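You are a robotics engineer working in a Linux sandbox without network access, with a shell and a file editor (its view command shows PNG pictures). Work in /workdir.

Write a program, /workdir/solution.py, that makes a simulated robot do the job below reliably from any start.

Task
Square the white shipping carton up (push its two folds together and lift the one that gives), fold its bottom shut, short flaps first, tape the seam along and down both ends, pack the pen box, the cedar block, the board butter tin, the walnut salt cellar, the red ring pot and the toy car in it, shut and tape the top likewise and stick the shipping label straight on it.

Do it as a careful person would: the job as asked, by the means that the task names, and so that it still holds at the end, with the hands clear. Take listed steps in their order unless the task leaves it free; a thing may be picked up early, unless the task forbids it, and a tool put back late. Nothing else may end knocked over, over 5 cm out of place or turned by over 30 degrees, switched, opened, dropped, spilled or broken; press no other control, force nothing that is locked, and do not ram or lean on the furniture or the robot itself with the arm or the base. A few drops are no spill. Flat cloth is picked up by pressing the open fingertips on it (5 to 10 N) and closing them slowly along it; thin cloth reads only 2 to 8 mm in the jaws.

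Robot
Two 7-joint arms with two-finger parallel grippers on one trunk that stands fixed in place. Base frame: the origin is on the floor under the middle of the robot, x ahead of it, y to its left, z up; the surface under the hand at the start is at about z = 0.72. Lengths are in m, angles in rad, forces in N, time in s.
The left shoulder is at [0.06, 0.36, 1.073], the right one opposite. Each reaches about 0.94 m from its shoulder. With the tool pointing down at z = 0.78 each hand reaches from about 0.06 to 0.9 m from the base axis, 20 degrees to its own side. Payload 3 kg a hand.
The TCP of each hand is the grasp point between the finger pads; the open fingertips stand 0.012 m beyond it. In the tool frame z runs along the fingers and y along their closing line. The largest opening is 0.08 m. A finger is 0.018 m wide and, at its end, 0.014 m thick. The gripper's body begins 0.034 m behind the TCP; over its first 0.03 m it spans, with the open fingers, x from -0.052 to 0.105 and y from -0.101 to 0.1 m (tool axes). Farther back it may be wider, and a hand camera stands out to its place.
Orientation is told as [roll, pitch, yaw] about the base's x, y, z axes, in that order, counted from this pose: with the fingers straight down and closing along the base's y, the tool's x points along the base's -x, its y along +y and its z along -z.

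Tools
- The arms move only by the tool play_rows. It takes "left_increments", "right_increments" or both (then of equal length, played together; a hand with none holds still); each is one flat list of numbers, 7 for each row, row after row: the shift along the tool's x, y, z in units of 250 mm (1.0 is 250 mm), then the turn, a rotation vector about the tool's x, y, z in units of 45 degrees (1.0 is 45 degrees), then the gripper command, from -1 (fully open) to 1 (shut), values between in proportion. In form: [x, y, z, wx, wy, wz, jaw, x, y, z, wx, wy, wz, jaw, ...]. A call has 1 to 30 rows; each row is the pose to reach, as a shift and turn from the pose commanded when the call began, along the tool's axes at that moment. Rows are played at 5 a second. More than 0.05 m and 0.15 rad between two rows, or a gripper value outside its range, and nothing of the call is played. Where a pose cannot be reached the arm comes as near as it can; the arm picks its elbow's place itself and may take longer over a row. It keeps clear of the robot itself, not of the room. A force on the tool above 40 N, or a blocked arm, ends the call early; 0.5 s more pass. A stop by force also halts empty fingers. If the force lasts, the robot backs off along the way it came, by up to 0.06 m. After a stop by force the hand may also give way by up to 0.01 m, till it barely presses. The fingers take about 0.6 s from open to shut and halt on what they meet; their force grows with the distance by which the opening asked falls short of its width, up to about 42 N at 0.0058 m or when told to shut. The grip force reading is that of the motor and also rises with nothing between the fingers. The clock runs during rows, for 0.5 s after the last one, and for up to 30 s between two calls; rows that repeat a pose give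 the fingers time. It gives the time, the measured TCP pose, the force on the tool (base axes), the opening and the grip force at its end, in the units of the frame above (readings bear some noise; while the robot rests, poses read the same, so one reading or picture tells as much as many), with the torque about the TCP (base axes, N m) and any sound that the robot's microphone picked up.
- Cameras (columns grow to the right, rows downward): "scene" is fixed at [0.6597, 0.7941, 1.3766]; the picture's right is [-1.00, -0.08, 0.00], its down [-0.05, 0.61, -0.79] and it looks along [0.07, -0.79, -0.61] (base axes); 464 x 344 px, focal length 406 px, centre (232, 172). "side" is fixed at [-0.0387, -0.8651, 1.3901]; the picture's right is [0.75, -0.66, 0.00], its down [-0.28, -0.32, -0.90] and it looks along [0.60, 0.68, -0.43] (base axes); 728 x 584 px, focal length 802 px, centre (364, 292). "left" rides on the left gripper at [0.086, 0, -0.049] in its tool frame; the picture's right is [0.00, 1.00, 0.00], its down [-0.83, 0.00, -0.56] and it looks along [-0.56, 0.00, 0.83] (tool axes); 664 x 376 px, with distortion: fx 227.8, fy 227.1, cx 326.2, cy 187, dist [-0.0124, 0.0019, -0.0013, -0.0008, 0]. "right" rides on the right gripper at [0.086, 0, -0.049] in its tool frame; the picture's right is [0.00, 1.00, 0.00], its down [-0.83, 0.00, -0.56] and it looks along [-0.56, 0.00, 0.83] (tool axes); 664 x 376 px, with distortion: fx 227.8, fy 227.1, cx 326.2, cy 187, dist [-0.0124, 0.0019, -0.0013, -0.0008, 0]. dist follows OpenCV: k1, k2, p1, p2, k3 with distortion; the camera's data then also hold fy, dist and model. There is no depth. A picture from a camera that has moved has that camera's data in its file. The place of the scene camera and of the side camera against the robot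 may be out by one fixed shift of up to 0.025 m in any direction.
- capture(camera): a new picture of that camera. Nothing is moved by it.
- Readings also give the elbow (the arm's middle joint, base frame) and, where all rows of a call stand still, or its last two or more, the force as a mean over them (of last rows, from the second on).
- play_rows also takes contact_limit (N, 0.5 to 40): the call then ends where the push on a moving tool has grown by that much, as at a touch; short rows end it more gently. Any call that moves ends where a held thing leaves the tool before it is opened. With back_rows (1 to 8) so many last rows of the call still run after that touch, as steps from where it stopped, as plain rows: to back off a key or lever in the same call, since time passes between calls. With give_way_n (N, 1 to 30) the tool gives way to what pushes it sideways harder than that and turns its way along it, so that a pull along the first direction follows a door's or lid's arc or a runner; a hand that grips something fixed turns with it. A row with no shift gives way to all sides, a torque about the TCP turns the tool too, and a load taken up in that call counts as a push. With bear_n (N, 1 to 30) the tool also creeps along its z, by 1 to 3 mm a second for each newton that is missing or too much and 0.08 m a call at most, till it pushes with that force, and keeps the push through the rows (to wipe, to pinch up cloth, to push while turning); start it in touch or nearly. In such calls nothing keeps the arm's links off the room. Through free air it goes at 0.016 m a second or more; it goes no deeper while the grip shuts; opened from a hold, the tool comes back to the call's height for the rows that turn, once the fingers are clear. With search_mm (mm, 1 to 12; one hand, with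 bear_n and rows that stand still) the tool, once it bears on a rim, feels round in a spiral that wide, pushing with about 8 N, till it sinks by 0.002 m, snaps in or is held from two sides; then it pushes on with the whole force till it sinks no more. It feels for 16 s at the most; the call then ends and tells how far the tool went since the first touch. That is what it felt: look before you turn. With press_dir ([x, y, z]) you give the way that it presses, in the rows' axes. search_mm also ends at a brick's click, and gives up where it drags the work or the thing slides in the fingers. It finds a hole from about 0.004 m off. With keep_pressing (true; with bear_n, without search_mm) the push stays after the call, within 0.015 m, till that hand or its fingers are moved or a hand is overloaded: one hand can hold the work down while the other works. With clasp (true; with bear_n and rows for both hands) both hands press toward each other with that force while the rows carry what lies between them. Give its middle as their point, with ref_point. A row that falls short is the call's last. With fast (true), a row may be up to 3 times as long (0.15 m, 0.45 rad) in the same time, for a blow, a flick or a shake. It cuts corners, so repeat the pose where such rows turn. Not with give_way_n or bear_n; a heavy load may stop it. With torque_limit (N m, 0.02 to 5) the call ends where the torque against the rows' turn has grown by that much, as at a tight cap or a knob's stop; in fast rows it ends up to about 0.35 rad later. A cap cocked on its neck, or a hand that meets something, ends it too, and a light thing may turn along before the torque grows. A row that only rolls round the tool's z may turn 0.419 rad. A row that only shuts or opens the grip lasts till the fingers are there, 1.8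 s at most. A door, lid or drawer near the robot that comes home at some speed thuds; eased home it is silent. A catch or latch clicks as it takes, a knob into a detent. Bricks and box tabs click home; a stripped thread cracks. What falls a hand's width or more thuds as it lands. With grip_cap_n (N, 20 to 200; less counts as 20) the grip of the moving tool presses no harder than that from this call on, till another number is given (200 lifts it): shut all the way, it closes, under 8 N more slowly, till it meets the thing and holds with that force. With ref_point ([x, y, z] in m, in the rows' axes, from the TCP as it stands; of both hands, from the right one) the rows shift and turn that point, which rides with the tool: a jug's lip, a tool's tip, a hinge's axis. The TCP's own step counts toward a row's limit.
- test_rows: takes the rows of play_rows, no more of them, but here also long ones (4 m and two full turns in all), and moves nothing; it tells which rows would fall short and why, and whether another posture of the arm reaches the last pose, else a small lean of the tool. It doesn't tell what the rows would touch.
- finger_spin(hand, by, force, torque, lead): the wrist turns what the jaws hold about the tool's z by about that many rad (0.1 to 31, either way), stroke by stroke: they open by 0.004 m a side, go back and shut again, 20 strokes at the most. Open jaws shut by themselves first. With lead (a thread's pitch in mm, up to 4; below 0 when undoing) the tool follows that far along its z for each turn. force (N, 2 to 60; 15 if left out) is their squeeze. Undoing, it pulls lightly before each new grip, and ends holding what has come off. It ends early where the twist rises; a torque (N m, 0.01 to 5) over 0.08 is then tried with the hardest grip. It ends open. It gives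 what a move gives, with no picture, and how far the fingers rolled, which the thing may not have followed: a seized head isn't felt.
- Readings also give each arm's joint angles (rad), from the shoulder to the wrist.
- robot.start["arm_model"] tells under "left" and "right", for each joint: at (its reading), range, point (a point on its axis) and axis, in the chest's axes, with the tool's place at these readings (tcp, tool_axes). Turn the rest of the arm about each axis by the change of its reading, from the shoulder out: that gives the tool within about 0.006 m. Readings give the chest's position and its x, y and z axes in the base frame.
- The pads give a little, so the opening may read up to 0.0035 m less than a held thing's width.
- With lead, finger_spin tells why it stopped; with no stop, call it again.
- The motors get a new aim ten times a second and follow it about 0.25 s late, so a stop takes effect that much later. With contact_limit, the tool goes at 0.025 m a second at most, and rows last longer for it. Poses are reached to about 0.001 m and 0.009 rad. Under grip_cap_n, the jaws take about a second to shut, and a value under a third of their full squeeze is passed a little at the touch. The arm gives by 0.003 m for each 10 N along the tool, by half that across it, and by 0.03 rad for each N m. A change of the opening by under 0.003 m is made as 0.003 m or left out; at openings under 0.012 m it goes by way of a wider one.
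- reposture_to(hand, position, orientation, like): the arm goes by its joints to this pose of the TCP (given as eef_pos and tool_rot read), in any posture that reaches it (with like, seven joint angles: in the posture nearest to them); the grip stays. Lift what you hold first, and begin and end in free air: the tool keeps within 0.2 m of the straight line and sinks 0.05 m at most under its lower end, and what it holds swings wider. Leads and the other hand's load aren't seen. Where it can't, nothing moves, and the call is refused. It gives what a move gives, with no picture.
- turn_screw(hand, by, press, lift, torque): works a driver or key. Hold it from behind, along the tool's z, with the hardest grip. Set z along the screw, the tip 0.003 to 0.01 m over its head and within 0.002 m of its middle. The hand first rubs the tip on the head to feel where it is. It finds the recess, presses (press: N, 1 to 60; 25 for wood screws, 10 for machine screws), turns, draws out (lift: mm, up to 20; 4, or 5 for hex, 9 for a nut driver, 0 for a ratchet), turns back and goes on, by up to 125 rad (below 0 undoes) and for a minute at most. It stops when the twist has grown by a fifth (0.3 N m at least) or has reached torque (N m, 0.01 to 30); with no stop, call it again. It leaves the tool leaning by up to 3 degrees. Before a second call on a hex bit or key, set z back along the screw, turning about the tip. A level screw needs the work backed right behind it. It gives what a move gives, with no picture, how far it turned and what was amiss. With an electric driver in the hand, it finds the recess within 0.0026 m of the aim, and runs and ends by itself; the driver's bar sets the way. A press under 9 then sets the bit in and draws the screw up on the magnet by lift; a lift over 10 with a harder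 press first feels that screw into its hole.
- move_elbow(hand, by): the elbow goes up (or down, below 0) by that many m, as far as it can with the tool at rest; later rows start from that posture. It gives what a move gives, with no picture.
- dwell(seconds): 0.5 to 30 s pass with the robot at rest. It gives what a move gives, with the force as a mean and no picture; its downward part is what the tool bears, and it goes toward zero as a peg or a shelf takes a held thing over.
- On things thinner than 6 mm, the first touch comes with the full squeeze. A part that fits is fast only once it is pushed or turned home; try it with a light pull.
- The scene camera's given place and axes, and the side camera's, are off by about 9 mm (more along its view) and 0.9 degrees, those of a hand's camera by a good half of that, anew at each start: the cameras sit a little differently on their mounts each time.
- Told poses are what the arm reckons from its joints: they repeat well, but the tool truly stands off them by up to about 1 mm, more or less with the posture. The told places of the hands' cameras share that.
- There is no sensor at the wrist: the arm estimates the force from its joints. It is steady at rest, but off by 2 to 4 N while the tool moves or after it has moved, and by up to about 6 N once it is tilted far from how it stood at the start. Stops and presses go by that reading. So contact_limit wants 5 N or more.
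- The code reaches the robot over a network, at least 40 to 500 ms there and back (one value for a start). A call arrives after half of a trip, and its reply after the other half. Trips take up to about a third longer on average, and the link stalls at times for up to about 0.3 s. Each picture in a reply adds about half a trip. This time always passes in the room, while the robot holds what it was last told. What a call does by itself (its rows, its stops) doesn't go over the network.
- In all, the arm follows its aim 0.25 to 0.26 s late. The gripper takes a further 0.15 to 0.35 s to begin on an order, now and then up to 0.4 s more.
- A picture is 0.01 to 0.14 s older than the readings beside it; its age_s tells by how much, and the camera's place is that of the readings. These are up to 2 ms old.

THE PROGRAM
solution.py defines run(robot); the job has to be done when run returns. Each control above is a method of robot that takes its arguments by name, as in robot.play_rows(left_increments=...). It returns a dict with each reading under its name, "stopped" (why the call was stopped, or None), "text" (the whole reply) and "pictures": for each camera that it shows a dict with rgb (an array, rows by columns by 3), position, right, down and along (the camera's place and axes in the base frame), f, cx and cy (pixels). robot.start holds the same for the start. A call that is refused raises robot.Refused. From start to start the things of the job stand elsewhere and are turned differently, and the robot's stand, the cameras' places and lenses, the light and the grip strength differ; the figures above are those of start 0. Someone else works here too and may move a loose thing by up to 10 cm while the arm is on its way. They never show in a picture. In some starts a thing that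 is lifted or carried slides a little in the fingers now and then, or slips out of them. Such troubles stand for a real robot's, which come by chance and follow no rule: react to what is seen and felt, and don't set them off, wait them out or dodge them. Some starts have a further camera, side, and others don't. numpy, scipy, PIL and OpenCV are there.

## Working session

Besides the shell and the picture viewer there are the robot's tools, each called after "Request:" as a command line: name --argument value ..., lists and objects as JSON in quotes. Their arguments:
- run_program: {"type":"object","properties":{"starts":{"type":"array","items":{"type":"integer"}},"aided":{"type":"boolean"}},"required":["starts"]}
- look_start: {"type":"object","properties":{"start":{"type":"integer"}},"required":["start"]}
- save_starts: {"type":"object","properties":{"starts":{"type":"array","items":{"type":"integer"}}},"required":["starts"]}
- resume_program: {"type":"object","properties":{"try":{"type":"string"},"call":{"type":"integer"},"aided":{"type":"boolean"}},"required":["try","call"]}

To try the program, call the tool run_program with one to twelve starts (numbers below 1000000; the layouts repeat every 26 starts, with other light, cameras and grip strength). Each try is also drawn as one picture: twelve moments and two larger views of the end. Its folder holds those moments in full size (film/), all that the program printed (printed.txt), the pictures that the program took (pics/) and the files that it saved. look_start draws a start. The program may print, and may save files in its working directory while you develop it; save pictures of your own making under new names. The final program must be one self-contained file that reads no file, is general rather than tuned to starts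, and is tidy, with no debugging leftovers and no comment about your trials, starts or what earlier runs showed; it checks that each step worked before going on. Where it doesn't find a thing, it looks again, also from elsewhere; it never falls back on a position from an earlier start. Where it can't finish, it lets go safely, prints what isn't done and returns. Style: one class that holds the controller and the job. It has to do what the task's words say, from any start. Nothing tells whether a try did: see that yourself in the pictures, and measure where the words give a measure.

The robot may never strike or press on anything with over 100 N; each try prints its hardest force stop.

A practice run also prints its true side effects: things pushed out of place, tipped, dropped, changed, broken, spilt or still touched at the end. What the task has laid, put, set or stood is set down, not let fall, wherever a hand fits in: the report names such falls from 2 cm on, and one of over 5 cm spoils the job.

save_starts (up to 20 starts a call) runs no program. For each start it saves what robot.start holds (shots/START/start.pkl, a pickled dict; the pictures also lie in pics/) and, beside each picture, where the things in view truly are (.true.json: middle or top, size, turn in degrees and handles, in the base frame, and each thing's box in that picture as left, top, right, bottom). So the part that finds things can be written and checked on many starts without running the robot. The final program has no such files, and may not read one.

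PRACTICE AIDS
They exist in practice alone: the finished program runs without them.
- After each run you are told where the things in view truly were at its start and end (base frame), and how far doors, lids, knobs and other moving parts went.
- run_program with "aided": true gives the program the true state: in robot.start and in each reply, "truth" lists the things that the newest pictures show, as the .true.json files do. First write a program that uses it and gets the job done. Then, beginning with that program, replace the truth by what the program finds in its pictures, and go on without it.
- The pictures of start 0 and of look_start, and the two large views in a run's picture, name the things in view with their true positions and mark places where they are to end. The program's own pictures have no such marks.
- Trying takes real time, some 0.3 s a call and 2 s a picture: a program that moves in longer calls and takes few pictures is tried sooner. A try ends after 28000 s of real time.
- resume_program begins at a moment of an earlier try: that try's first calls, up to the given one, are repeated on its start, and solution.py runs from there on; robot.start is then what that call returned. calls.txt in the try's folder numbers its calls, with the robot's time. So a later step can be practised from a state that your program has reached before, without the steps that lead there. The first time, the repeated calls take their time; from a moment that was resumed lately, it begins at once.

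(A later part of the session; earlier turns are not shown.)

```bash
cd /workdir && cat src/p2_vision.py src/p2z_fit.py
```

```text
    # ------------------------------------------------------------------ cameras

    def make_view(self, hand, picture):
        """An undistorted picture with its camera's pose, as told and as corrected."""
        K = np.array([[picture["f"], 0, picture["cx"]], [0, picture.get("fy", picture["f"]), picture["cy"]], [0, 0, 1]])
        rgb = np.ascontiguousarray(picture["rgb"], np.uint8)
        maps = cv2.initUndistortRectifyMap(K, np.array(picture.get("dist", [0] * 5), float), None, K,
                                           rgb.shape[1::-1], cv2.CV_32FC1)
        axes = np.column_stack([picture["right"], picture["down"], picture["along"]])
        told = frame(picture["position"], Rotation.from_matrix(axes).as_matrix())
        rgb = cv2.remap(rgb, *maps, cv2.INTER_CUBIC, borderMode=cv2.BORDER_REPLICATE)
        r, g, b = np.log(rgb.astype(np.float32) + 12).transpose(2, 0, 1)
        return SimpleNamespace(rgb=rgb, tones=np.dstack([(r + g + b) / 3, r - g, g - b]), slopes={}, K=K, hand=hand,
                               told=told, pose=told @ self.correction[hand], clear=self.clear_part(K, rgb.shape[:2]))

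    @staticmethod
    def clear_part(K, shape):
        """1 where neither the open fingers nor the border spoil a hand camera's picture."""
        clear = np.pad(np.ones((shape[0] - 8, shape[1] - 8), np.float32), 4)
        for side in (1, -1):
            corners = [[x, side * y, z] for z, wide, thick in ((0.016, 0.014, 0.059), (-0.03, 0.02, 0.072))
                       for x in (-wide, wide) for y in (0.035, thick)]
            local = apply(np.linalg.inv(HAND_CAMERA), corners)
            cv2.fillConvexPoly(clear, cv2.convexHull(((local / local[:, 2:]) @ K.T)[:, :2].astype(np.int32)), 0)
        return clear

    def capture(self, hand):
        return self.make_view(hand, self.call("capture", camera=hand)["pictures"][hand])

    def look(self, *hands):
        """Let the hands come to rest and take a picture with each."""
        self.play({hand: [(self.aimed[hand], self.opening[hand])] for hand in hands})
        return [self.capture(hand) for hand in hands]

    @staticmethod
    def viewpoint(target, azimuth, slant, distance):
        """The tool pose whose camera looks at the target from that azimuth and slant from the vertical."""
        out = turn(Z, azimuth) @ X
        along, right = -(out * sin(slant) + Z * cos(slant)), np.cross(out, Z)
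        camera = frame(np.asarray(target) - distance * along, np.column_stack([right, np.cross(along, right), along]))
        return camera @ np.linalg.inv(HAND_CAMERA)

    def view_box(self):
        target = self.box[:3, 3] + Z * (self.deck - 0.01)
        self.rise(*HANDS)
        self.travel(**{hand: (self.viewpoint(target, 122 * SIDE[hand], 48, 0.38), 0.08) for hand in HANDS})
        return self.look(*HANDS)

    # ------------------------------------------------------------------ fitting outlines to pictures
    # An outline is a function of parameters (x, y, heading, ...) and of the camera's place. It gives points on a
    # thing's edges, the edges' directions, the directions into their faces and which points are in sight.

    @staticmethod
    def project(view, points):
        local = (points - view.pose[:3, 3]) @ view.pose[:3, :3]
        return (local / np.maximum(local[..., 2:], 1e-3)) @ view.K.T[:, :2]

    @staticmethod
    def sample(image, pixels):
        """The image at these pixels, zero outside it."""
        flat = pixels.reshape(-1, 2).astype(np.float32)
        flat = np.pad(flat, ((0, -len(flat) % 4096), (0, 0))).reshape(-1, 4096, 2)
        values = cv2.remap(image, flat[..., 0], flat[..., 1], cv2.INTER_LINEAR)
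        return values.reshape(-1, *image.shape[2:])[:pixels.size // 2].reshape(pixels.shape[:-1] + image.shape[2:])

    @staticmethod
    def slopes(view, blur):
        """Gradients of brightness and of two colour contrasts, across and down the picture."""
        if blur not in view.slopes:
            tones = cv2.GaussianBlur(view.tones @ np.float32([[1, 0, 0], [0, 1.5, 1.5], [0, 1.5, 0]]), (0, 0), blur)
            view.slopes[blur] = [cv2.Sobel(tones, -1, dx, 1 - dx) * view.clear[..., None] * (0.3 + 0.25 * blur) / 2
                                 for dx in (1, 0)]
        return view.slopes[blur]

    def normals(self, view, points, along, inward):
        """Pixels of edge points, and the edges' outward normals in the picture."""
        pixels = self.project(view, points)
        normal = (self.project(view, points + 0.001 * along) - pixels)[..., ::-1] * [1, -1]
        normal /= np.linalg.norm(normal, axis=-1, keepdims=True) + 1e-9
        inside = np.sum((self.project(view, points + 0.001 * inward) - pixels) * normal, -1, keepdims=True)
        return pixels, np.where(inside > 0, -normal, normal)

    def contrast(self, view, blur, pixels, normal):
        """How plain an edge with that normal is at these pixels; one that is brighter inside counts more."""
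        gx, gy = (self.sample(slope, pixels) for slope in self.slopes(view, blur))
        across = gx * normal[..., :1] + gy * normal[..., 1:]
        along = gx * normal[..., 1:] - gy * normal[..., :1]
        across[..., 0] *= np.where(across[..., 0] > 0, 0.6, 1)
        return np.maximum(np.linalg.norm(across, axis=-1) - np.linalg.norm(along, axis=-1), 0)

    def in_sight(self, view, outline, p):
        points, along, inward, visible = outline(p, view.pose[:3, 3])
        index = np.flatnonzero(visible & (self.sample(view.clear, self.project(view, points)) > 0.99))
        return index, points[index], along[index], inward[index]

    def search(self, views, outline, p, shift, swing, step=0.004):
        """The best of all shifts and turns of an outline on the table, as parameters."""
        moves = np.array(list(itertools.product(np.arange(-shift, shift + step / 2, step), repeat=2)))
        turns = np.arange(-swing, swing + 1, 2.0)
        scores, middle = np.zeros((len(turns), len(moves))), np.r_[p[:2], 0]
        for view in views:
            edges = self.in_sight(view, outline, p)[1:]
            points, along, inward = (part[::1 + len(part) // 130] for part in edges)
            for k, angle in enumerate(turns):
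                R = turn(Z, angle)
                turned = (points - middle) @ R.T + middle
                normal = self.normals(view, turned, along @ R.T, inward @ R.T)[1]
                pixels = self.project(view, turned + np.pad(moves, ((0, 0), (0, 1)))[:, None]).astype(np.float32)
                scores[k] += np.tanh(self.contrast(view, 1.8, pixels, normal.astype(np.float32)) / 0.12).sum(1)
        k, m = np.unravel_index(scores.argmax(), scores.shape)
        return np.r_[p[:2] + moves[m], p[2] + turns[k], p[3:]]

    def scan(self, views, outline, p, index, values):
        """The parameters with the best of these values in one place."""
        def score(value):
            total = 0
            for view in views:
                edges = self.in_sight(view, outline, np.r_[p[:index], value, p[index + 1:]])[1:]
                total += np.sum(np.tanh(self.contrast(view, 1.2, *self.normals(view, *edges)) / 0.12) - 0.35)
            return total

        return np.r_[p[:index], max(values, key=score), p[index + 1:]]

    def snap(self, view, outline, p, reach):
        """For each edge point in sight: the nearest plain edge in the picture, its normal and a weight."""
        index, *edges = self.in_sight(view, outline, p)
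        pixels, normal = self.normals(view, *edges)
        steps = np.arange(-reach, reach + 0.1, 0.25)
        probes = (pixels[:, None, None] + steps[:, None, None] * normal[:, None, None]
                  + np.array([-2.0, 0, 2])[:, None] * (normal[:, None, None, ::-1] * [1, -1]))
        strength = self.contrast(view, 0.8, probes, normal[:, None, None]).mean(2)
        best = (strength * (1 - 0.5 * (steps / reach) ** 2)).argmax(1)
        weight = np.tanh(strength[np.arange(len(best)), best] / 0.1) * (np.abs(steps[best]) < reach - 0.2)
        return index, pixels + steps[best, None] * normal, normal, weight

    def misses(self, view, outline, p, snapped):
        index, targets, normal, weight = snapped
        return weight * np.sum((self.project(view, outline(p, view.pose[:3, 3])[0][index]) - targets) * normal, 1)

    def refine(self, views, outline, p, slack, reaches=(4, 3, 2, 2)):
        """Pull an outline onto the pictures' edges. Returns its parameters and the share of it that was seen."""
        for reach in reaches:
            snapped, start = [self.snap(view, outline, p, reach) for view in views], p
            p = least_squares(lambda q: np.concatenate([self.misses(view, outline, q, edges) for view, edges
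                                                        in zip(views, snapped)] + [(q - start) / slack]),
                              p, loss="soft_l1", f_scale=0.4, x_scale=slack, max_nfev=8).x
        return p, np.mean([self.share_seen(view, outline, p, edges) for view, edges in zip(views, snapped)])

    def share_seen(self, view, outline, p, snapped):
        weight = snapped[3]
        return np.sum((weight > 0.4) & (np.abs(self.misses(view, outline, p, snapped)) < weight)) / max(len(weight), 20)

    # ------------------------------------------------------------------ seeing the carton

    @staticmethod
    def carton_outline(T, shear, upper, lower, eye):
        """The edges of the carton's twelve panels; the flap angles follow the order of FLAPS."""
        side = 0.085 * np.array([cos(shear), sin(shear), 0])
        corners = [-0.12 * X - side, 0.12 * X - side, 0.12 * X + side, -0.12 * X + side]
        panels, drawn = [], []
        for k in range(4):
            span, hinge = corners[(k + 1) % 4] - corners[k], (SHORT_HINGE if k % 2 else LONG_HINGE) * Z
            way = unit(span)
            out = np.array([way[1], -way[0], 0])
            start = corners[k] + out * BOARD / 2
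            panels.append([start - hinge, span, 2 * hinge])
            drawn.append([lower > 25, upper[k] > 25, abs(shear - 90) < 70 or k % 2 == 0, abs(shear - 90) < 70 or k % 2 == 1])
            for up, angle in ((1, upper[k]), (-1, lower)):
                panels.append([start + up * hinge + 0.003 * way, span - 0.006 * way,
                               FLAP * (up * Z * cos(angle) - out * sin(angle))])
                drawn.append([False, True, True, True])
        origin, a, b = (np.array(panels) @ T[:3, :3].T).transpose(1, 0, 2)
        origin = origin + T[:3, 3]
        normal = np.cross(a, b)
        normal /= np.linalg.norm(normal, axis=1, keepdims=True)
        height = np.sum((eye - origin) * normal, 1)
        face = origin + normal * np.sign(height)[:, None] * BOARD / 2
        long, short = np.linspace(0.06, 0.94, 12), np.linspace(0.12, 0.88, 6)
        s = np.r_[long, long, 0 * short, 0 * short + 1]
        t = np.r_[0 * long, 0 * long + 1, short, short]
        edge = np.repeat(range(4), [12, 12, 6, 6])
        points = (face[:, None] + s[:, None] * a[:, None] + t[:, None] * b[:, None]).reshape(-1, 3)
        along = np.stack([a, a, b, b], 1)[:, edge].reshape(-1, 3)
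        inward = np.stack([b, -b, a, -a], 1)[:, edge].reshape(-1, 3)
        rays = points - eye
        with np.errstate(divide="ignore", invalid="ignore"):
            depth = -height / (rays @ normal.T)
            hits = eye + depth[..., None] * rays[:, None] - origin
        hidden = (depth > 0) & (depth < 0.999) & (np.repeat(range(12), len(s))[:, None] != np.arange(12))
        for axis in (a, b):
            hidden &= np.abs(np.sum(hits * axis, 2) / np.sum(axis * axis, 1) - 0.5) < 0.53
        facing = np.abs(height) > 0.12 * np.linalg.norm(eye - origin, axis=1)
        visible = (np.array(drawn)[:, edge] & facing[:, None]).ravel() & ~hidden.any(1)
        return points, along, inward, visible

    def lying_outline(self, p, eye):
        """The carton on its lowest wall: that wall's middle and heading, and how far the tube is open."""
        middle = [0, -0.085 * cos(p[3]), BOARD + 0.085 * sin(p[3])]
        T = on_table(*p[:3]) @ frame(middle, np.column_stack([-Y, Z, -X]))
        return self.carton_outline(T, p[3], [0] * 4, 0, eye)

    def standing_outline(self, p, eye):
        """The standing box: its middle and heading, its corner angle and its four upper flaps."""
        T = raised(on_table(*p[:3]), self.deck - LONG_HINGE)
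        return self.carton_outline(T, p[3], p[4:], 0 if self.deck > 0.15 else 90, eye)

    def fit_carton(self, views, outline, p, angles, slack):
        """Fit the carton near where it is expected, else anywhere around; angles lists the values to try."""
        for shift, swing, step in ((0.024, 6, 0.004), (0.12, 30, 0.006)):
            q = self.search(views, outline, p, shift, swing, step)
            for _ in range(2):
                q = self.refine(views, outline, q, np.r_[slack[:3], np.full(len(p) - 3, 0.5)], (5, 4))[0]
                for index, values in angles.items():
                    q = self.scan(views, outline, q, index, values)
            q, share = self.refine(views, outline, q, slack)
            self.dbg2(q, share)
            if share > 0.45:
                return q
        raise Trouble("the carton cannot be seen")

    def see_tube(self, views, angles):
        p = np.r_[self.tube[:2, 3], heading(self.tube), self.shear]
        p = self.fit_carton(views, self.lying_outline, p, {3: angles}, np.array([0.01, 0.01, 3, 5]))
        self.tube, self.shear = on_table(*p[:3]), p[3]

    def see_box(self, views):
        p = np.r_[self.box[:2, 3], heading(self.box), 90, [self.flaps[flap] for flap in FLAPS]]
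        angles = {3: np.arange(80, 101, 2), **{index: np.arange(-12, 100, 3) for index in (4, 6, 5, 7)}}
        if self.taped:
            p = self.fit_carton(views, lambda q, eye: self.standing_outline(np.r_[q, [90] * 5], eye), p[:3], {},
                                np.array([0.01, 0.01, 3]))
        else:
            p = self.fit_carton(views, self.standing_outline, p, angles, np.array([0.01, 0.01, 3] + [5] * 5))
            self.shear, self.flaps = p[3], dict(zip(FLAPS, p[4:]))
        self.box = on_table(*p[:3])

    def find_box(self):
        self.see_box(self.view_box())

    def calibrate(self):
        """Look at the flat carton from several sides and fit its place and the cameras' mounts to all views."""
        views = []
        self.rise(*HANDS, height=1.0)
        for x, y, azimuth, slant, distance in CALIBRATION_VIEWS:
            self.travel(**{hand: self.viewpoint([x, side * y - 0.11, TABLE], side * azimuth, slant, distance)
                           for hand, side in SIDE.items()})
            views += self.look(*HANDS)
        self.fit_mounts(views)

    def fit_mounts(self, views):
        def mount(q):
            for hand, offset in zip(HANDS, q[4:].reshape(2, 6)):
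                self.correction[hand] = frame(offset[:3], Rotation.from_rotvec(offset[3:]).as_matrix())
            for view in views:
                view.pose = view.told @ self.correction[view.hand]

        def misses(q):
            mount(q)
            return np.concatenate([self.misses(view, outline, q[:4], edges) for view, edges in zip(views, snapped)]
                                  + [50 * q[4:]])

        outline = self.lying_outline
        p = self.search(views[2:4], outline, np.array([0.72, -0.04, 0, 2]), 0.12, 24, 0.006)
        snapped = [self.snap(view, outline, self.refine([view], outline, self.search([view], outline, p, 0.015, 2, 0.003),
                                                        [0.01, 0.01, 3, 0.1])[0], 4) for view in views]
        q = np.r_[p, np.zeros(12)]
        for reach in (4, 3, 2, 2):
            q = least_squares(misses, q, loss="cauchy", f_scale=0.5, x_scale=[0.01, 0.01, 1, 1] + [0.01] * 12,
                              max_nfev=8).x
            mount(q)
            snapped = [self.snap(view, outline, q[:4], reach) for view in views]
        self.tube, self.shear = on_table(*q[:3]), q[3]
        card = apply(self.tube, list(itertools.product(np.linspace(-0.12, 0.12, 9), np.linspace(-0.27, 0.1, 13), [0.008])))
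        for hand in HANDS:
            self.white[hand] = np.median(np.concatenate([
                self.sample(view.tones, pixels)[self.sample(view.clear, pixels) > 0.99]
                for view in views if view.hand == hand for pixels in [self.project(view, card)]]), 0)
        return [self.share_seen(view, outline, q[:4], edges) for view, edges in zip(views, snapped)]

    # ------------------------------------------------------------------ seeing things by their colours

    @staticmethod
    def likeness(tones, colour):
        low, high = np.transpose(TONES[colour])
        inside = np.minimum(tones - low, high - tones) / [0.3, 0.07, 0.09]
        return np.prod(np.clip(0.5 + inside, 0, 1), -1).astype(np.float32)

    def paint(self, view, solids, T, level, step, size):
        """One mask for each solid of a thing at T, as the camera sees it cast on a level plane."""
        eye, canvas = view.pose[:3, 3], np.zeros((2 * size + 1,) * 2, np.uint8)
        for k, (_, length, width, u, v, low, high) in enumerate(solids):
            rim = ([(a * length / 2, b * width / 2) for a in (1, -1) for b in (1, -1)] if width
                   else [(cos(a) * length / 2, sin(a) * length / 2) for a in range(0, 360, 15)])
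            rays = apply(T, [[u + a, v + b, z] for a, b in rim for z in (low, high)]) - eye
            cast = (eye + rays * (level - eye[2]) / rays[:, 2:] - T[:3, 3])[:, 1::-1] / step + size
            cv2.fillConvexPoly(canvas, cv2.convexHull(np.round(cast * 16).astype(np.int32)), k + 1, cv2.LINE_8, 4)
        return [(canvas == k + 1).astype(np.float32) for k in range(len(solids))]

    def match(self, view, solids, T, reach, turns, step):
        """The shift and turn of a thing from T at which its colours fit the picture best, and how well they do."""
        level = T[2, 3] + np.mean([solid[5:] for solid in solids])
        size = int((max(math.hypot(abs(u) + length / 2, abs(v) + (width or length) / 2) + high - low
                        for _, length, width, u, v, low, high in solids) + 0.012) / step)
        steps = int(reach / step)
        grid = np.mgrid[-size - steps:size + steps + 1, -size - steps:size + steps + 1].transpose(1, 2, 0) * step
        pixels = self.project(view, np.dstack([T[:2, 3] + grid, np.full(grid.shape[:2], level)]))
        tones, clear = self.sample(view.tones, pixels) - self.white[view.hand], self.sample(view.clear, pixels)
        colours = {solid[0] for solid in solids}
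        likeness = {colour: clear * self.likeness(tones, colour) for colour in colours}
        best = (-1, T)
        for angle in turns:
            turned = frame(T[:3, 3], turn(Z, angle) @ T[:3, :3])
            masks, score = self.paint(view, solids, turned, level, step, size), 0
            for colour in colours:
                mask = sum(mask for mask, solid in zip(masks, solids) if solid[0] == colour)
                core, halo = (cv2.GaussianBlur(mask, (0, 0), blur / step) for blur in (0.0015, 0.006))
                kernel = core - 0.7 * halo
                score = score + cv2.matchTemplate(likeness[colour], kernel / (np.sum(kernel * mask) + 1), cv2.TM_CCORR)
            i, j = np.unravel_index(score.argmax(), score.shape)
            if score[i, j] / len(colours) > best[0]:
                best = (score[i, j] / len(colours), shifted(turned, step * np.array([i - steps, j - steps, 0])))
        return best

    def spot(self, view, name, near, reach, swing):
        """How well a thing is seen within reach and swing of a pose, and its pose."""
        solids = SOLIDS[name]
        swing *= any(width or u for _, _, width, u, *_ in solids)
        T = self.match(view, solids, near, reach, np.arange(-swing, swing + 1, 10), 0.003)[1]
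        T = self.match(view, solids, T, 0.02, np.arange(-8, 9, 4) if swing else [0], 0.0015)[1]
        return self.match(view, solids, T, 0.004, np.arange(-3, 3.1, 0.75) if swing else [0], 0.0007)

    def locate(self, hand, name, area, lookouts, hover):
        """Find a thing from one of the lookouts, then from its hover pose until two looks agree."""
        for lookout in lookouts:
            self.travel(**{hand: (lookout, 0.08)})
            score, T = self.spot(self.look(hand)[0], name, area, 0.24, 180)
            for _ in range(4):
                if score < 0.4:
                    break
                self.travel(**{hand: hover(T)})
                before = T
                score, T = self.spot(self.look(hand)[0], name, before, 0.13, 180)
                self.dbg(name, score, T)
                if score >= 0.4 and np.linalg.norm(T[:3, 3] - before[:3, 3]) < 0.015:
                    return T
        raise Trouble(f"the {name} cannot be found")

    def find_gun(self):
        self.rise("right")
        lookouts = [frame([0.70, -0.45, 1.0], DOWN), frame([0.62, -0.36, 1.08], DOWN), self.viewpoint([0.76, -0.46, TABLE], -110, 35, 0.36)]
        self.gun = self.locate("right", "tape gun", on_table(0.75, -0.45, 0), lookouts,
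                               lambda T: T @ frame([-0.01, 0, 0.21], DOWN))
```

```bash
cd /workdir && cat src/p3_job.py src/p4_job.py src/p5_job.py src/p6_job.py src/p6z_dev.py src/p7_job.py
```

```text
    # ------------------------------------------------------------------ squaring the carton up

    @staticmethod
    def at_left_fold(flat, push, lean=0.0):
        return flat @ frame([0, 0.129 - push, 0.0135], turn(X, lean) @ aim(-Z, Y))

    @staticmethod
    def at_right_fold(flat, angle, push):
        y = -0.129 - 0.17 * cos(angle) - BOARD * min(1, 1.2 * sin(angle)) + push
        z = max(0.0135, 0.0045 + 0.17 * sin(angle) - np.interp(angle, [80, 100], [0, 0.004]))
        return flat @ frame([0, y, z], aim(-Z, Y))

    def push_folds(self):
        """Slide the flat carton to a clear place, push its folds together and lift the right one."""
        goal = on_table(0.68, -0.055, 0)
        self.travel(raised(self.at_left_fold(self.tube, 0), 0.22), raised(self.at_right_fold(self.tube, 0, 0), 0.22))
        self.see_tube(self.look(*HANDS), np.arange(0, 14, 2))
        flat = self.tube
        left, right = self.at_left_fold(flat, -0.006, 12), self.at_right_fold(flat, 0, -0.008)
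        self.travel([(raised(left, 0.1), 0.04), raised(left, 0.03)], [(raised(right, 0.1), 0.04), raised(right, 0.03)])
        self.move(left, right, pace=0.01)
        way = [blend(flat, goal, t) for t in np.linspace(0, 1, 6)]
        self.move([self.at_left_fold(at, 0.007, 12) for at in way],
                  [self.at_right_fold(at, 0, 0.007) for at in way], pace=0.006, twist=2)
        self.st("slid")
        self.move(self.at_left_fold(goal, 0.014), self.at_right_fold(goal, 0, 0.014), pace=0.003, twist=3)
        arc = [(angle, np.interp(angle, [8, 25], [0.014, 0.003])) for angle in (6, 10, 15, 20, 25, 33, 42, 50)]
        self.move([self.at_left_fold(goal, push) for _, push in arc],
                  [self.at_right_fold(goal, angle, push) for angle, push in arc], pace=0.008)
        self.move(right=[self.at_right_fold(goal, angle, 0.003) for angle in (40, 30, 20)]
                  + [self.at_right_fold(goal, 8, -0.006)], pace=0.015)
        self.move(left=self.at_left_fold(goal, -0.005), pace=0.005)
        self.tube, self.shear = goal, 10
        self.rise(*HANDS, height=0.95)

    def break_creases(self):
        """Pin the lowest flap down and fold the tube well past square, so that it stays open."""
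        level = aim([cos(12), 0, -sin(12)], Z)
        lookout = frame([0.46, -0.08, 0.93], level)
        self.travel(right=frame([0.66, -0.40, 0.95], self.aimed["right"][:3, :3]))
        self.reposture("left", frame([0.50, 0.1, 0.95], level), "hold flap")
        self.travel(left=(lookout, 0.08))
        self.see_tube(self.look("left"), np.arange(0, 40, 2))
        tube, start = self.tube, self.shear

        def pin(x, z):
            return tube @ frame([x, -0.065, z], level)

        near = self.at_right_fold(tube, start, -0.008)
        self.travel([(pin(-0.19, 0.1), 0), pin(-0.17, 0.018)], [(raised(near, 0.15), 0.04), raised(near, 0.03)])
        self.move([pin(-0.133, 0.018), pin(-0.133, 0.0095)], near, pace=0.008)
        self.st("pinned")
        self.move(right=[self.at_right_fold(tube, angle, 0.002) for angle in np.linspace(start, 134, 32)], pace=0.02)
        self.st("over")
        self.move(right=[self.at_right_fold(tube, angle, 0.002) for angle in np.linspace(134, 75, 12)]
                  + [self.at_right_fold(tube, 55, -0.005)], pace=0.03)
        self.move([pin(-0.133, 0.025), pin(-0.2, 0.04)], raised(self.aimed["right"], 0.05), pace=0.02)
        self.travel((lookout, 0.08), frame([0.66, -0.36, 1.0], DOWN))
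        self.shear = 74
        self.see_tube(self.look("left"), np.arange(10, 110, 3))
        self.st("open")

    @staticmethod
    def clasp(middle, half, roll, droop):
        """Both hands on either side of a frame's origin, fingertips that far out along its y."""
        reach = half + FINGERTIP * cos(droop) + 0.007 * abs(sin(droop))
        return {hand: middle @ frame(side * reach * Y, turn(Y, roll) @ aim(-side * Y, Z) @ turn(Y, -droop))
                for hand, side in SIDE.items()}

    def move_clasped(self, stations, **options):
        self.move(**{hand: [station[hand] for station in stations] for hand in HANDS}, **options)

    def stand_up(self):
        """Clasp the end walls and stand the tube on its top flaps."""
        held = self.tube @ frame([0, -0.13 * cos(self.shear) / sin(self.shear), 0.13])
        self.travel(left=frame([0.46, 0.12, 0.97], self.aimed["left"][:3, :3]))
        for hand in HANDS:
            self.reposture(hand, self.clasp(shifted(held, [-0.04, 0, 0.12]), 0.19, -35, 13)[hand], "clasp")
        self.travel(**{hand: (T, 0.05) for hand, T in self.clasp(held, 0.15, -35, 13).items()})
        self.move(**self.clasp(held, 0.118, -35, 13), pace=0.005)
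        self.st("clasped")
        x, y = WORKPLACE[:2]
        stations = [self.clasp(raised(held, 0.06), 0.118, -35, 13)]
        stations += [self.clasp(frame([x + 0.043 * sin(a), y, 0.9 + 0.043 * cos(a)]), 0.118, a - 35, 13)
                     for a in range(0, 91, 10)]
        self.move_clasped(stations, pace=0.02, twist=6)
        down = frame([x + 0.043, y, TABLE + 0.136])
        self.move(**self.clasp(down, 0.118, 55, 13), pace=0.008)
        self.st("down")
        self.move(**self.clasp(down, 0.15, 55, 13), pace=0.01)
        self.travel(**self.clasp(raised(down, 0.2), 0.2, 0, 30))
        self.box, self.deck, self.flaps = on_table(x, y, -90), 0.187, dict.fromkeys(FLAPS, 0)
        self.reset(*HANDS)

    # ------------------------------------------------------------------ flaps

    def on_deck(self, p, R):
        """A pose given in the box's axes, from the middle of its upper opening."""
        return self.box @ frame(np.asarray(p) + self.deck * Z, R)

    def at_short_flap(self, end, angle, press=0.003):
        """The shut fingertips ride on a short flap without sliding: on its edge, and past level on their corner."""
        inward = -end * X
        along, outward = inward * sin(angle) + Z * cos(angle), Z * sin(angle) - inward * cos(angle)
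        if angle <= 90:
            tip = FLAP * along - 0.005 * inward - np.interp(angle, [40, 70], [press, 0]) * along
        else:
            tip = (FLAP - 0.019) * along + 0.014 * inward
        hinge = [end * HALF_LENGTH, 0.026, SHORT_HINGE - LONG_HINGE]
        return self.on_deck(hinge + tip + 0.002 * outward * sin(angle) + FINGERTIP * Z, aim(-Z, -Y))

    def fold_short_flaps(self):
        """Fold each short flap well into the box, so that it springs back only part of the way."""
        self.find_box()
        self.park("left")
        for end in (1, -1):
            start = self.flaps[end, 0]
            first = self.at_short_flap(end, start)
            over = self.on_deck([0, 0, FLAP + 0.045], np.eye(3))[2, 3]
            self.travel(right=[(raised(first, over - first[2, 3]), 0), raised(first, 0.012)])
            self.move(right=first, pace=0.005)
            self.move(right=[self.at_short_flap(end, angle) for angle in np.linspace(start, 125, 26)], pace=0.02)
            self.st("short")
            self.move(right=[self.at_short_flap(end, angle, 0) for angle in np.linspace(125, 65, 7)], pace=0.03)
            self.rise("right", height=over)
            self.flaps[end, 0] = 65
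        self.find_box()
        self.st("shorts")

    def turn_box(self):
        """Pinch a long flap and turn the standing tube to where the gun can run along its seam."""
        self.park("left")
        goal = on_table(*WORKPLACE)
        pinch = frame([0, -HALF_WIDTH, self.deck + 0.068], aim(-Z, -X))
        self.travel(right=[(raised(self.box @ pinch, 0.075), 0.04)])
        self.move(right=self.box @ pinch, pace=0.02)
        self.grip("right", 0, grip_cap_n=20)
        self.move(right=[blend(self.box, goal, t) @ pinch for t in np.linspace(0, 1, 9)], twist=4.5)
        self.grip("right", 0.04)
        self.box = goal
        self.find_box()
        self.st("turned")

    def at_long_flap(self, side, angle, press=0.004):
        """The fingertips on the edge of a long flap, leaning in from its side."""
        inward = -side * Y
        along, outward = inward * sin(angle) + Z * cos(angle), Z * sin(angle) - inward * cos(angle)
        R = turn(X, -side * 30) @ aim(-Z, side * Y)
        tip = side * HALF_WIDTH * Y + (FLAP - np.interp(angle, [45, 80], [press, 0])) * along + 0.002 * outward
        if angle >= 60:
            tip -= 0.008 * (along + R[:, 0])
        return self.on_deck(tip - FINGERTIP * R[:, 2], R)

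    def fold_long_flaps(self):
        """One hand keeps the short flaps down until the first long flap covers them."""
        def arc(side, start, end, press=0.004):
            return [self.at_long_flap(side, angle, press)
                    for angle in np.linspace(start, end, int(abs(end - start) / 5) + 2)]

        holder = self.on_deck([0, 0.044, 0.009], aim(-Z, Y))
        first = self.at_long_flap(-1, self.flaps[0, -1])
        self.travel([(raised(holder, 0.12), 0.08), raised(holder, 0.05)],
                    [(raised(first, 0.06), 0.06), raised(first, 0.015)])
        self.move(left=holder, pace=0.01)
        self.st("held")
        self.move(right=first, pace=0.005)
        self.move(right=arc(-1, self.flaps[0, -1], 40), pace=0.02)
        second = self.at_long_flap(1, self.flaps[0, 1])
        self.move(left=[shifted(holder, 0.11 * Z + 0.01 * self.box[:3, 1]), (raised(second, 0.03), 0.06)], pace=0.02)
        self.move(right=arc(-1, 40, 92), pace=0.02)
        self.st("long1")
        away = shifted(first, 0.05 * Z - 0.1 * self.box[:3, 1])
        self.move(right=arc(-1, 90, 40, 0)[::2] + [raised(self.at_long_flap(-1, 40), 0.03), away], pace=0.02)
        self.move(left=[raised(second, 0.01), second], pace=0.005)
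        self.move(left=arc(1, self.flaps[0, 1], 92), pace=0.02)
        self.move(left=arc(1, 90, 40, 0)[::2] + [raised(self.at_long_flap(1, 40), 0.05)], pace=0.02)
        self.flaps = dict(zip(FLAPS, (42, 87, 42, 87)))
        self.find_box()
        self.st("longs")

    # ------------------------------------------------------------------ taping

    def straddle(self):
        """The left fingers press both long flaps shut near the close end, one on each."""
        pose = self.on_deck([-0.08, 0, 0.012], turn(Y, -15) @ aim(-Z, -X))
        self.travel(left=[(raised(pose, 0.113), 0.08), raised(pose, 0.075)])
        self.move(left=[raised(pose, 0.048), (raised(pose, 0.033), 0.06), (raised(pose, 0.018), 0.046),
                        (raised(pose, 0.007), 0.04), pose], pace=0.005)

    def at_roller(self, along, height, lean):
        """The tool pose that puts the gun's roller over the seam; lean is the gun's slope toward its handle."""
        R = aim(Y, -X * cos(lean) + Z * sin(lean))
        return self.on_deck([along, 0, height], R) @ np.linalg.inv(self.roller)

    def take_gun(self):
        self.find_gun()
        grasp = self.gun @ frame([0, 0, 0.029], DOWN @ turn(Y, -17))
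        self.travel(right=[(raised(grasp, 0.25), 0.06), raised(grasp, 0.06)])
        self.move(right=grasp, pace=0.012)
        self.grip("right", 0, grip_cap_n=200)
        self.move(right=raised(grasp, 0.02), pace=0.004)
        self.move(right=raised(grasp, 0.25), pace=0.025)
        self.gun_rest = grasp
        self.roller = frame(R=turn(Y, 17)) @ frame([-0.1745, -0.0335, 0])

    def gun_aloft(self):
        return frame([0.70, -0.38, TABLE + self.deck + 0.21], turn(Z, 30) @ turn(Y, -20) @ turn(X, 45) @ DOWN @ turn(Y, -17))

    def run_tape(self):
        """Up the far end, along the seam and down the close end, where the blade cuts the tape."""
        def run(*stations, **options):
            self.move(right=[self.at_roller(*station) for station in stations], **options)
            self.gs(stations[-1])

        tab = -0.055 if self.deck > 0.15 else -0.046
        self.move(right=[self.gun_aloft(), self.at_roller(0.15, 0.04, 84), self.at_roller(0.147, tab, 92)], twist=6)
        self.gs("pre")
        run((0.127, tab, 95), pace=0.004)
        run((0.127, -0.03, 95), pace=0.004)
        run((0.127, -0.005, 95), pace=0.004)
        run((0.13, 0.005, 92), (0.126, 0.01, 86), (0.118, 0.01, 80), pace=0.003, twist=3)
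        run((0.05, 0.01, 80), pace=0.005)
        self.st("top")
        aside = self.on_deck([0, 0.068, 0.0095], turn(X, -40) @ aim(-Z, Y))
        v = self.box[:3, 1]
        self.move(left=raised(self.aimed["left"], 0.03), pace=0.01)
        self.move(left=[(shifted(self.aimed["left"], 0.1 * v + 0.03 * Z), 0.06), shifted(aside, 0.06 * v + 0.04 * Z),
                        raised(aside, 0.02)])
        self.move(left=aside, pace=0.005)
        self.st("aside")
        run((-0.04, 0.01, 60), (-0.12, 0.01, 45), pace=0.01)
        run((-0.128, 0.009, 32), (-0.135, 0.004, 22), (-0.137, -0.004, 20), pace=0.004, twist=4.5)
        run((-0.133, -0.02, 20), (-0.131, tab, 20), pace=0.004)
        run((-0.133, tab, 52), twist=3)
        run((-0.17, tab, 52), pace=0.005)
        self.st("taped")

    def return_gun(self):
        self.move(right=[self.at_roller(-0.17, 0.05, 60), self.at_roller(-0.05, 0.08, 70), self.gun_aloft(),
                         raised(self.gun_rest, 0.2), raised(self.gun_rest, 0.02)], twist=7)
        self.move(right=self.gun_rest, pace=0.004)
        self.grip("right", 0.055)
        self.move(left=raised(self.aimed["left"], 0.03), right=raised(self.gun_rest, 0.05), pace=0.012)
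        self.reset(*HANDS)
        self.st("gun back", "gun")

    def turn_over(self):
        """Clasp the side walls and turn the box onto its taped bottom."""
        self.taped = True
        self.find_box()

        def held(box, height, roll, half=0.084):
            return self.clasp(raised(box, height), half, roll, 13 * cos(roll))

        self.park(*HANDS)
        for hand in HANDS:
            self.reposture(hand, held(self.box, 0.28, -180, 0.15)[hand], "turn over")
        self.travel(**{hand: (T, 0.07) for hand, T in held(self.box, 0.115, -180, 0.11).items()})
        self.move(**held(self.box, 0.115, -180), pace=0.005)
        self.st("clasped")
        goal = on_table(*WORKPLACE)
        self.move_clasped([held(self.box, 0.19, roll) for roll in range(-180, 1, 10)], pace=0.02, twist=6)
        self.move_clasped([held(goal, 0.19, 0), held(goal, 0.088, 0)], pace=0.015)
        self.move(**held(goal, 0.079, 0), pace=0.003)
        self.st("down")
        self.move(**held(goal, 0.079, 0, 0.12), pace=0.01)
        self.travel(**held(goal, 0.28, 0, 0.16))
        self.box, self.deck, self.flaps = goal, 2 * LONG_HINGE + BOARD / 2, dict.fromkeys(FLAPS, 0)
        self.taped = False
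        self.reset(*HANDS)
        self.find_box()

    # ------------------------------------------------------------------ packing

    @staticmethod
    def over_good(good, row, offset, height, lean=None):
        """The left hand over a good, jaws across it; far from the shoulder it leans outward to reach."""
        yaw = 90 * row + wrap(heading(good) - 90, 180)
        R = turn(Z, yaw) @ DOWN
        place = good[:3, 3] + offset * R[:, 0] + height * Z
        if lean is None:
            lean = np.interp(np.linalg.norm(place[:2] - SHOULDER), [0.778, 0.81, 0.835], [0, 8, 16])
        return frame(place, turn(R[:, 0], row * lean) @ R)

    def find_good(self, name):
        row, offset = GOODS[name].row, GOODS[name].offset
        facing = turn(Z, 90 * row) @ DOWN
        lookouts = [frame([0.72, 0.22, 0.98], DOWN), frame([0.62, 0.3, 1.05], DOWN), frame([0.70, 0.10, 1.05], DOWN)]

        def hover(good):
            return frame(np.minimum(good[:3, 3], [0.82, 1, 1]) + [0, (0.025 + offset) * row, 0.15], facing)

        return self.locate("left", name, raised(on_table(0.77, 0.22, -90), BOARD_TOP), lookouts, hover)

    def draw_nearer(self, good, name):
        """Press the farther fingertip on a good that lies beyond reach and drag it toward the robot."""
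        height, row = GOODS[name].height, GOODS[name].row
        over = self.over_good(good, row, -0.02 * row, height, 13)
        outward = unit(over[:3, 1] * over[0, 1] * [1, 1, 0])
        touch = shifted(over, -FINGERTIP * over[:3, 2] - 0.04 * over[:3, 1] * np.sign(over[0, 1]))
        touch = shifted(touch, outward * min(0.005, 0.833 - np.linalg.norm(touch[:2, 3] - SHOULDER)))
        self.travel(left=(raised(touch, 0.05), 0.08))
        self.move(left=raised(touch, 0.008), contact_limit=10)
        self.move(left=raised(touch, -0.005), pace=0.003)
        self.st("pressing", name)
        self.move(left=shifted(self.aimed["left"], (0.8 - good[0, 3]) * outward), pace=0.005)
        self.st("drawn", name)
        self.move(left=raised(self.aimed["left"], 0.1))

    def pick(self, name):
        width, _, height, row, offset = GOODS[name][:5]
        good = self.find_good(name)
        if np.linalg.norm(good[:2, 3] - SHOULDER) > 0.81:
            self.draw_nearer(good, name)
            good = self.find_good(name)
        grasp = self.over_good(good, row, offset, height)
        self.travel(left=[(raised(grasp, 0.08), width + 0.016), raised(grasp, 0.035)])
        self.grip("left", width + 0.016)
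        self.move(left=grasp, contact_limit=10)
        self.grip("left", 0, grip_cap_n=20)
        self.move(left=raised(grasp, 0.02), pace=0.007)
        self.move(left=raised(grasp, 0.218 - height), pace=0.03)
        self.say("picked")
        return grasp[2, 3] - good[2, 3]

    def stow(self, name, held_at):
        """Set a good down in the box. The hand fits only in the middle, so a finger's back pushes it to its end."""
        good = GOODS[name]

        def at(z, along=0.0, lean=0.0):
            return self.box @ frame([along, good.row * 0.026, FLOOR + z], turn(Y, -lean) @ aim(-Z, -good.row * Y))

        along, lean = good.down
        self.travel(left=[at(0.225), at(0.205)], pace=0.03)
        tilted = held_at * cos(lean) + good.width / 2 * abs(sin(lean))
        self.move(left=[at(0.075), at(tilted + 0.014, along, lean)], contact_limit=12)
        self.attempt(left=at(tilted - 0.001, along, lean), contact_limit=8)
        self.st("down", name)
        self.grip("left", good.width + 0.008)
        if good.behind:
            end = np.sign(good.goal)
            self.move(left=[(raised(self.aimed["left"], 0.003), good.width + 0.016), at(good.height + 0.022, 0.014 * end)],
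                      pace=0.008, twist=4)
            self.move(left=(at(good.height + 0.023, *good.behind), 0), pace=0.012, twist=6)
            self.grip("left", 0)
            self.move(left=at(good.height + 0.007, *good.behind), contact_limit=8)
            self.st("behind", name)
            face = abs(good.goal) - good.width / 2 - 0.018
            low = max(0.024, good.height - 0.003)
            self.move(left=[at(low, -0.008 * end, -4), at(low, min(face, 0.014) * end, 1.5 * end - 3.5)],
                      pace=0.004, twist=3)
            self.move(left=[(self.aimed["left"], opening) for opening in np.linspace(0, 2 * max(face - 0.014, 0), 8)])
            self.st("pushed", name)
            self.move(left=(at(low + 0.004, 0, -2), 0.01), pace=0.01)
        self.move(left=[raised(self.aimed["left"], 0.04), at(0.08), at(0.25)], pace=0.025)

    def check_box(self):
        self.travel(right=(self.viewpoint(self.box[:3, 3] + Z * 0.1, -105, 38, 0.36), 0.08))
        self.grip("left", 0.08)
        views = self.look(*HANDS)
        self.travel(right=PARKED["right"])
        self.see_box(views)

    def pack(self, name):
        self.stow(name, self.pick(name))
        self.check_box()

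    def inspect(self):
        self.rise(*HANDS)
        self.travel(left=PARKED["left"])
        far, near = (self.on_deck([end * 0.122, 0, -0.04], np.eye(3))[:3, 3] for end in (1, -1))
        self.travel(right=(self.viewpoint(far, heading(self.box) - 55, 47, 0.2), 0.08))
        self.look("right")
        self.travel(right=PARKED["right"])
        self.travel(right=(self.viewpoint(near, heading(self.box) - 150, 55, 0.2), 0.08))
        self.look("right")
        self.park("right")

    def shift_box(self, goal):
        """Clasp the side walls of the upright box and slide it over the table."""
        def held(box, height, half):
            return self.clasp(raised(box, height), half, 0, 13)

        self.park(*HANDS)
        for hand in HANDS:
            self.reposture(hand, held(self.box, 0.28, 0.16)[hand], "clasp")
        self.travel(**{hand: (T, 0.07) for hand, T in held(self.box, 0.082, 0.115).items()})
        self.move(**held(self.box, 0.082, 0.084), pace=0.005)
        self.move_clasped([held(blend(self.box, goal, t), 0.082, 0.084) for t in np.linspace(0, 1, 5)], pace=0.01, twist=3)
        self.move(**held(goal, 0.082, 0.115), pace=0.01)
        self.travel(**held(goal, 0.28, 0.16))
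        self.box = goal
        self.reset(*HANDS)
        self.find_box()

    def make_room(self):
        self.taped = True
        self.find_box()
        self.shift_box(on_table(*LABEL_PLACE))

    # ------------------------------------------------------------------ the label

    @staticmethod
    def at_label(edge, back, up, pitch):
        """The right hand behind a label's edge, with one finger above the other."""
        return edge @ frame([-back, 0, up], aim([cos(pitch), 0, -sin(pitch)], -Y))

    def take_label(self):
        """Pinch the label's overhanging edge and draw it off its feeder."""
        self.park(*HANDS)
        lookouts = [self.viewpoint([0.93, -0.3, 0.79], azimuth, 50, 0.3) for azimuth in (180, -140)]
        feeder = self.locate("right", "shipping label", on_table(0.93, -0.3, -90), lookouts,
                             lambda T: self.viewpoint(T[:3, 3] + 0.075 * Z, heading(T) - 90, 50, 0.21))
        edge = feeder @ frame([0, -0.05, 0.08], turn(Z, 90))
        self.reposture("right", self.at_label(edge, 0.08, 0.14, 30), "label")
        self.travel(right=(self.at_label(edge, 0.035, 0, 30), 0.034))
        self.grip("right", 0.034)
        self.move(right=self.at_label(edge, 0, 0, 30), contact_limit=8)
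        self.st("at", "label")
        self.move(right=(self.at_label(edge, -0.001, 0.006, 30), 0.012))
        self.move(right=[(self.at_label(edge, -0.002, 0.009, 30), 0)] * 3, grip_cap_n=20)
        self.grip("right", 0)
        self.st("pinched", "label")
        self.move(right=self.at_label(edge, 0.012, 0.022, 30), pace=0.005)
        self.move(right=[self.at_label(edge, 0.054, 0.053, 30), self.at_label(edge, 0.12, 0.16, 40)], pace=0.012)
        self.st("taken", "label")

    def at_wiper(self, along, across, height, swing=-10, lean=26):
        """The shut left fingertips, leaning so that they slide on the box's top."""
        R = turn(Z, swing) @ turn(X, -lean) @ aim(-Z, Y)
        return self.on_deck([along, across, height] - FINGERTIP * R[:, 2] + 0.0045 * Z, R)

    def stick_label(self):
        """Lay the label along the left flap; the left hand pins it while the right slips out, then wipes it down."""
        across = 0.042
        edge = self.on_deck([-0.045, across, 0.002], np.eye(3))

        def pin(along, aside, height):
            return self.at_wiper(along, across + aside, height, -32, 33)

        self.travel([(pin(0.06, 0.14, 0.15), 0), pin(0.06, 0.1, 0.06)], self.at_label(edge, 0, 0.14, 40), pace=0.025)
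        self.move(right=[self.at_label(edge, -0.008, 0.075, 40), self.at_label(edge, 0, 0.037, 46)], pace=0.005)
        self.st("laid", "label")
        self.move(left=[pin(0.045, 0.02, 0.025), pin(0.042, 0, 0.01)], pace=0.015)
        self.move(left=pin(0.042, 0, -0.002), pace=0.003)
        self.st("pinned", "label")
        self.grip("right", 0.016)
        self.move(right=self.at_label(edge, 0.035, 0.04, 48), pace=0.003)
        self.st("out", "label")
        hold = self.on_deck([0, -0.068, 0.0105], turn(X, 40) @ aim(-Z, -Y))
        self.travel(right=self.at_label(edge, 0.1, 0.16, 45))
        self.reset("right")
        self.travel(right=[(shifted(hold, 0.08 * Z - 0.08 * self.box[:3, 1]), 0.06), raised(hold, 0.02)])
        self.move(right=hold, pace=0.005)
        self.move(left=[self.at_wiper(0.03, across, -0.002), self.at_wiper(-0.052, across, -0.002)], pace=0.008, twist=4)
        for offset in (-0.026, 0.026):
            self.move(left=[raised(self.aimed["left"], 0.014), self.at_wiper(0.052, across + offset, 0.01)], pace=0.02)
            self.move(left=self.at_wiper(0.052, across + offset, -0.002), pace=0.004)
            self.move(left=self.at_wiper(-0.052, across + offset, -0.002), pace=0.008)
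        self.st("wiped", "label")
        self.travel(raised(self.aimed["left"], 0.04), raised(hold, 0.04))
        self.reset(*HANDS)
        self.find_box()
        self.st("done", "label")

    STEPS = ["calibrate", "push_folds", "break_creases", "stand_up", "fold_short_flaps", "turn_box", "fold_long_flaps",
             "straddle", "take_gun", "run_tape", "return_gun", "inspect", "turn_over", *["pack-" + n.split()[-1] for n in GOODS], "fold_short_flaps2", "fold_long_flaps2",
             "straddle2", "take_gun2", "run_tape2", "return_gun2", "inspect2", "make_room", "take_label", "stick_label"]
```

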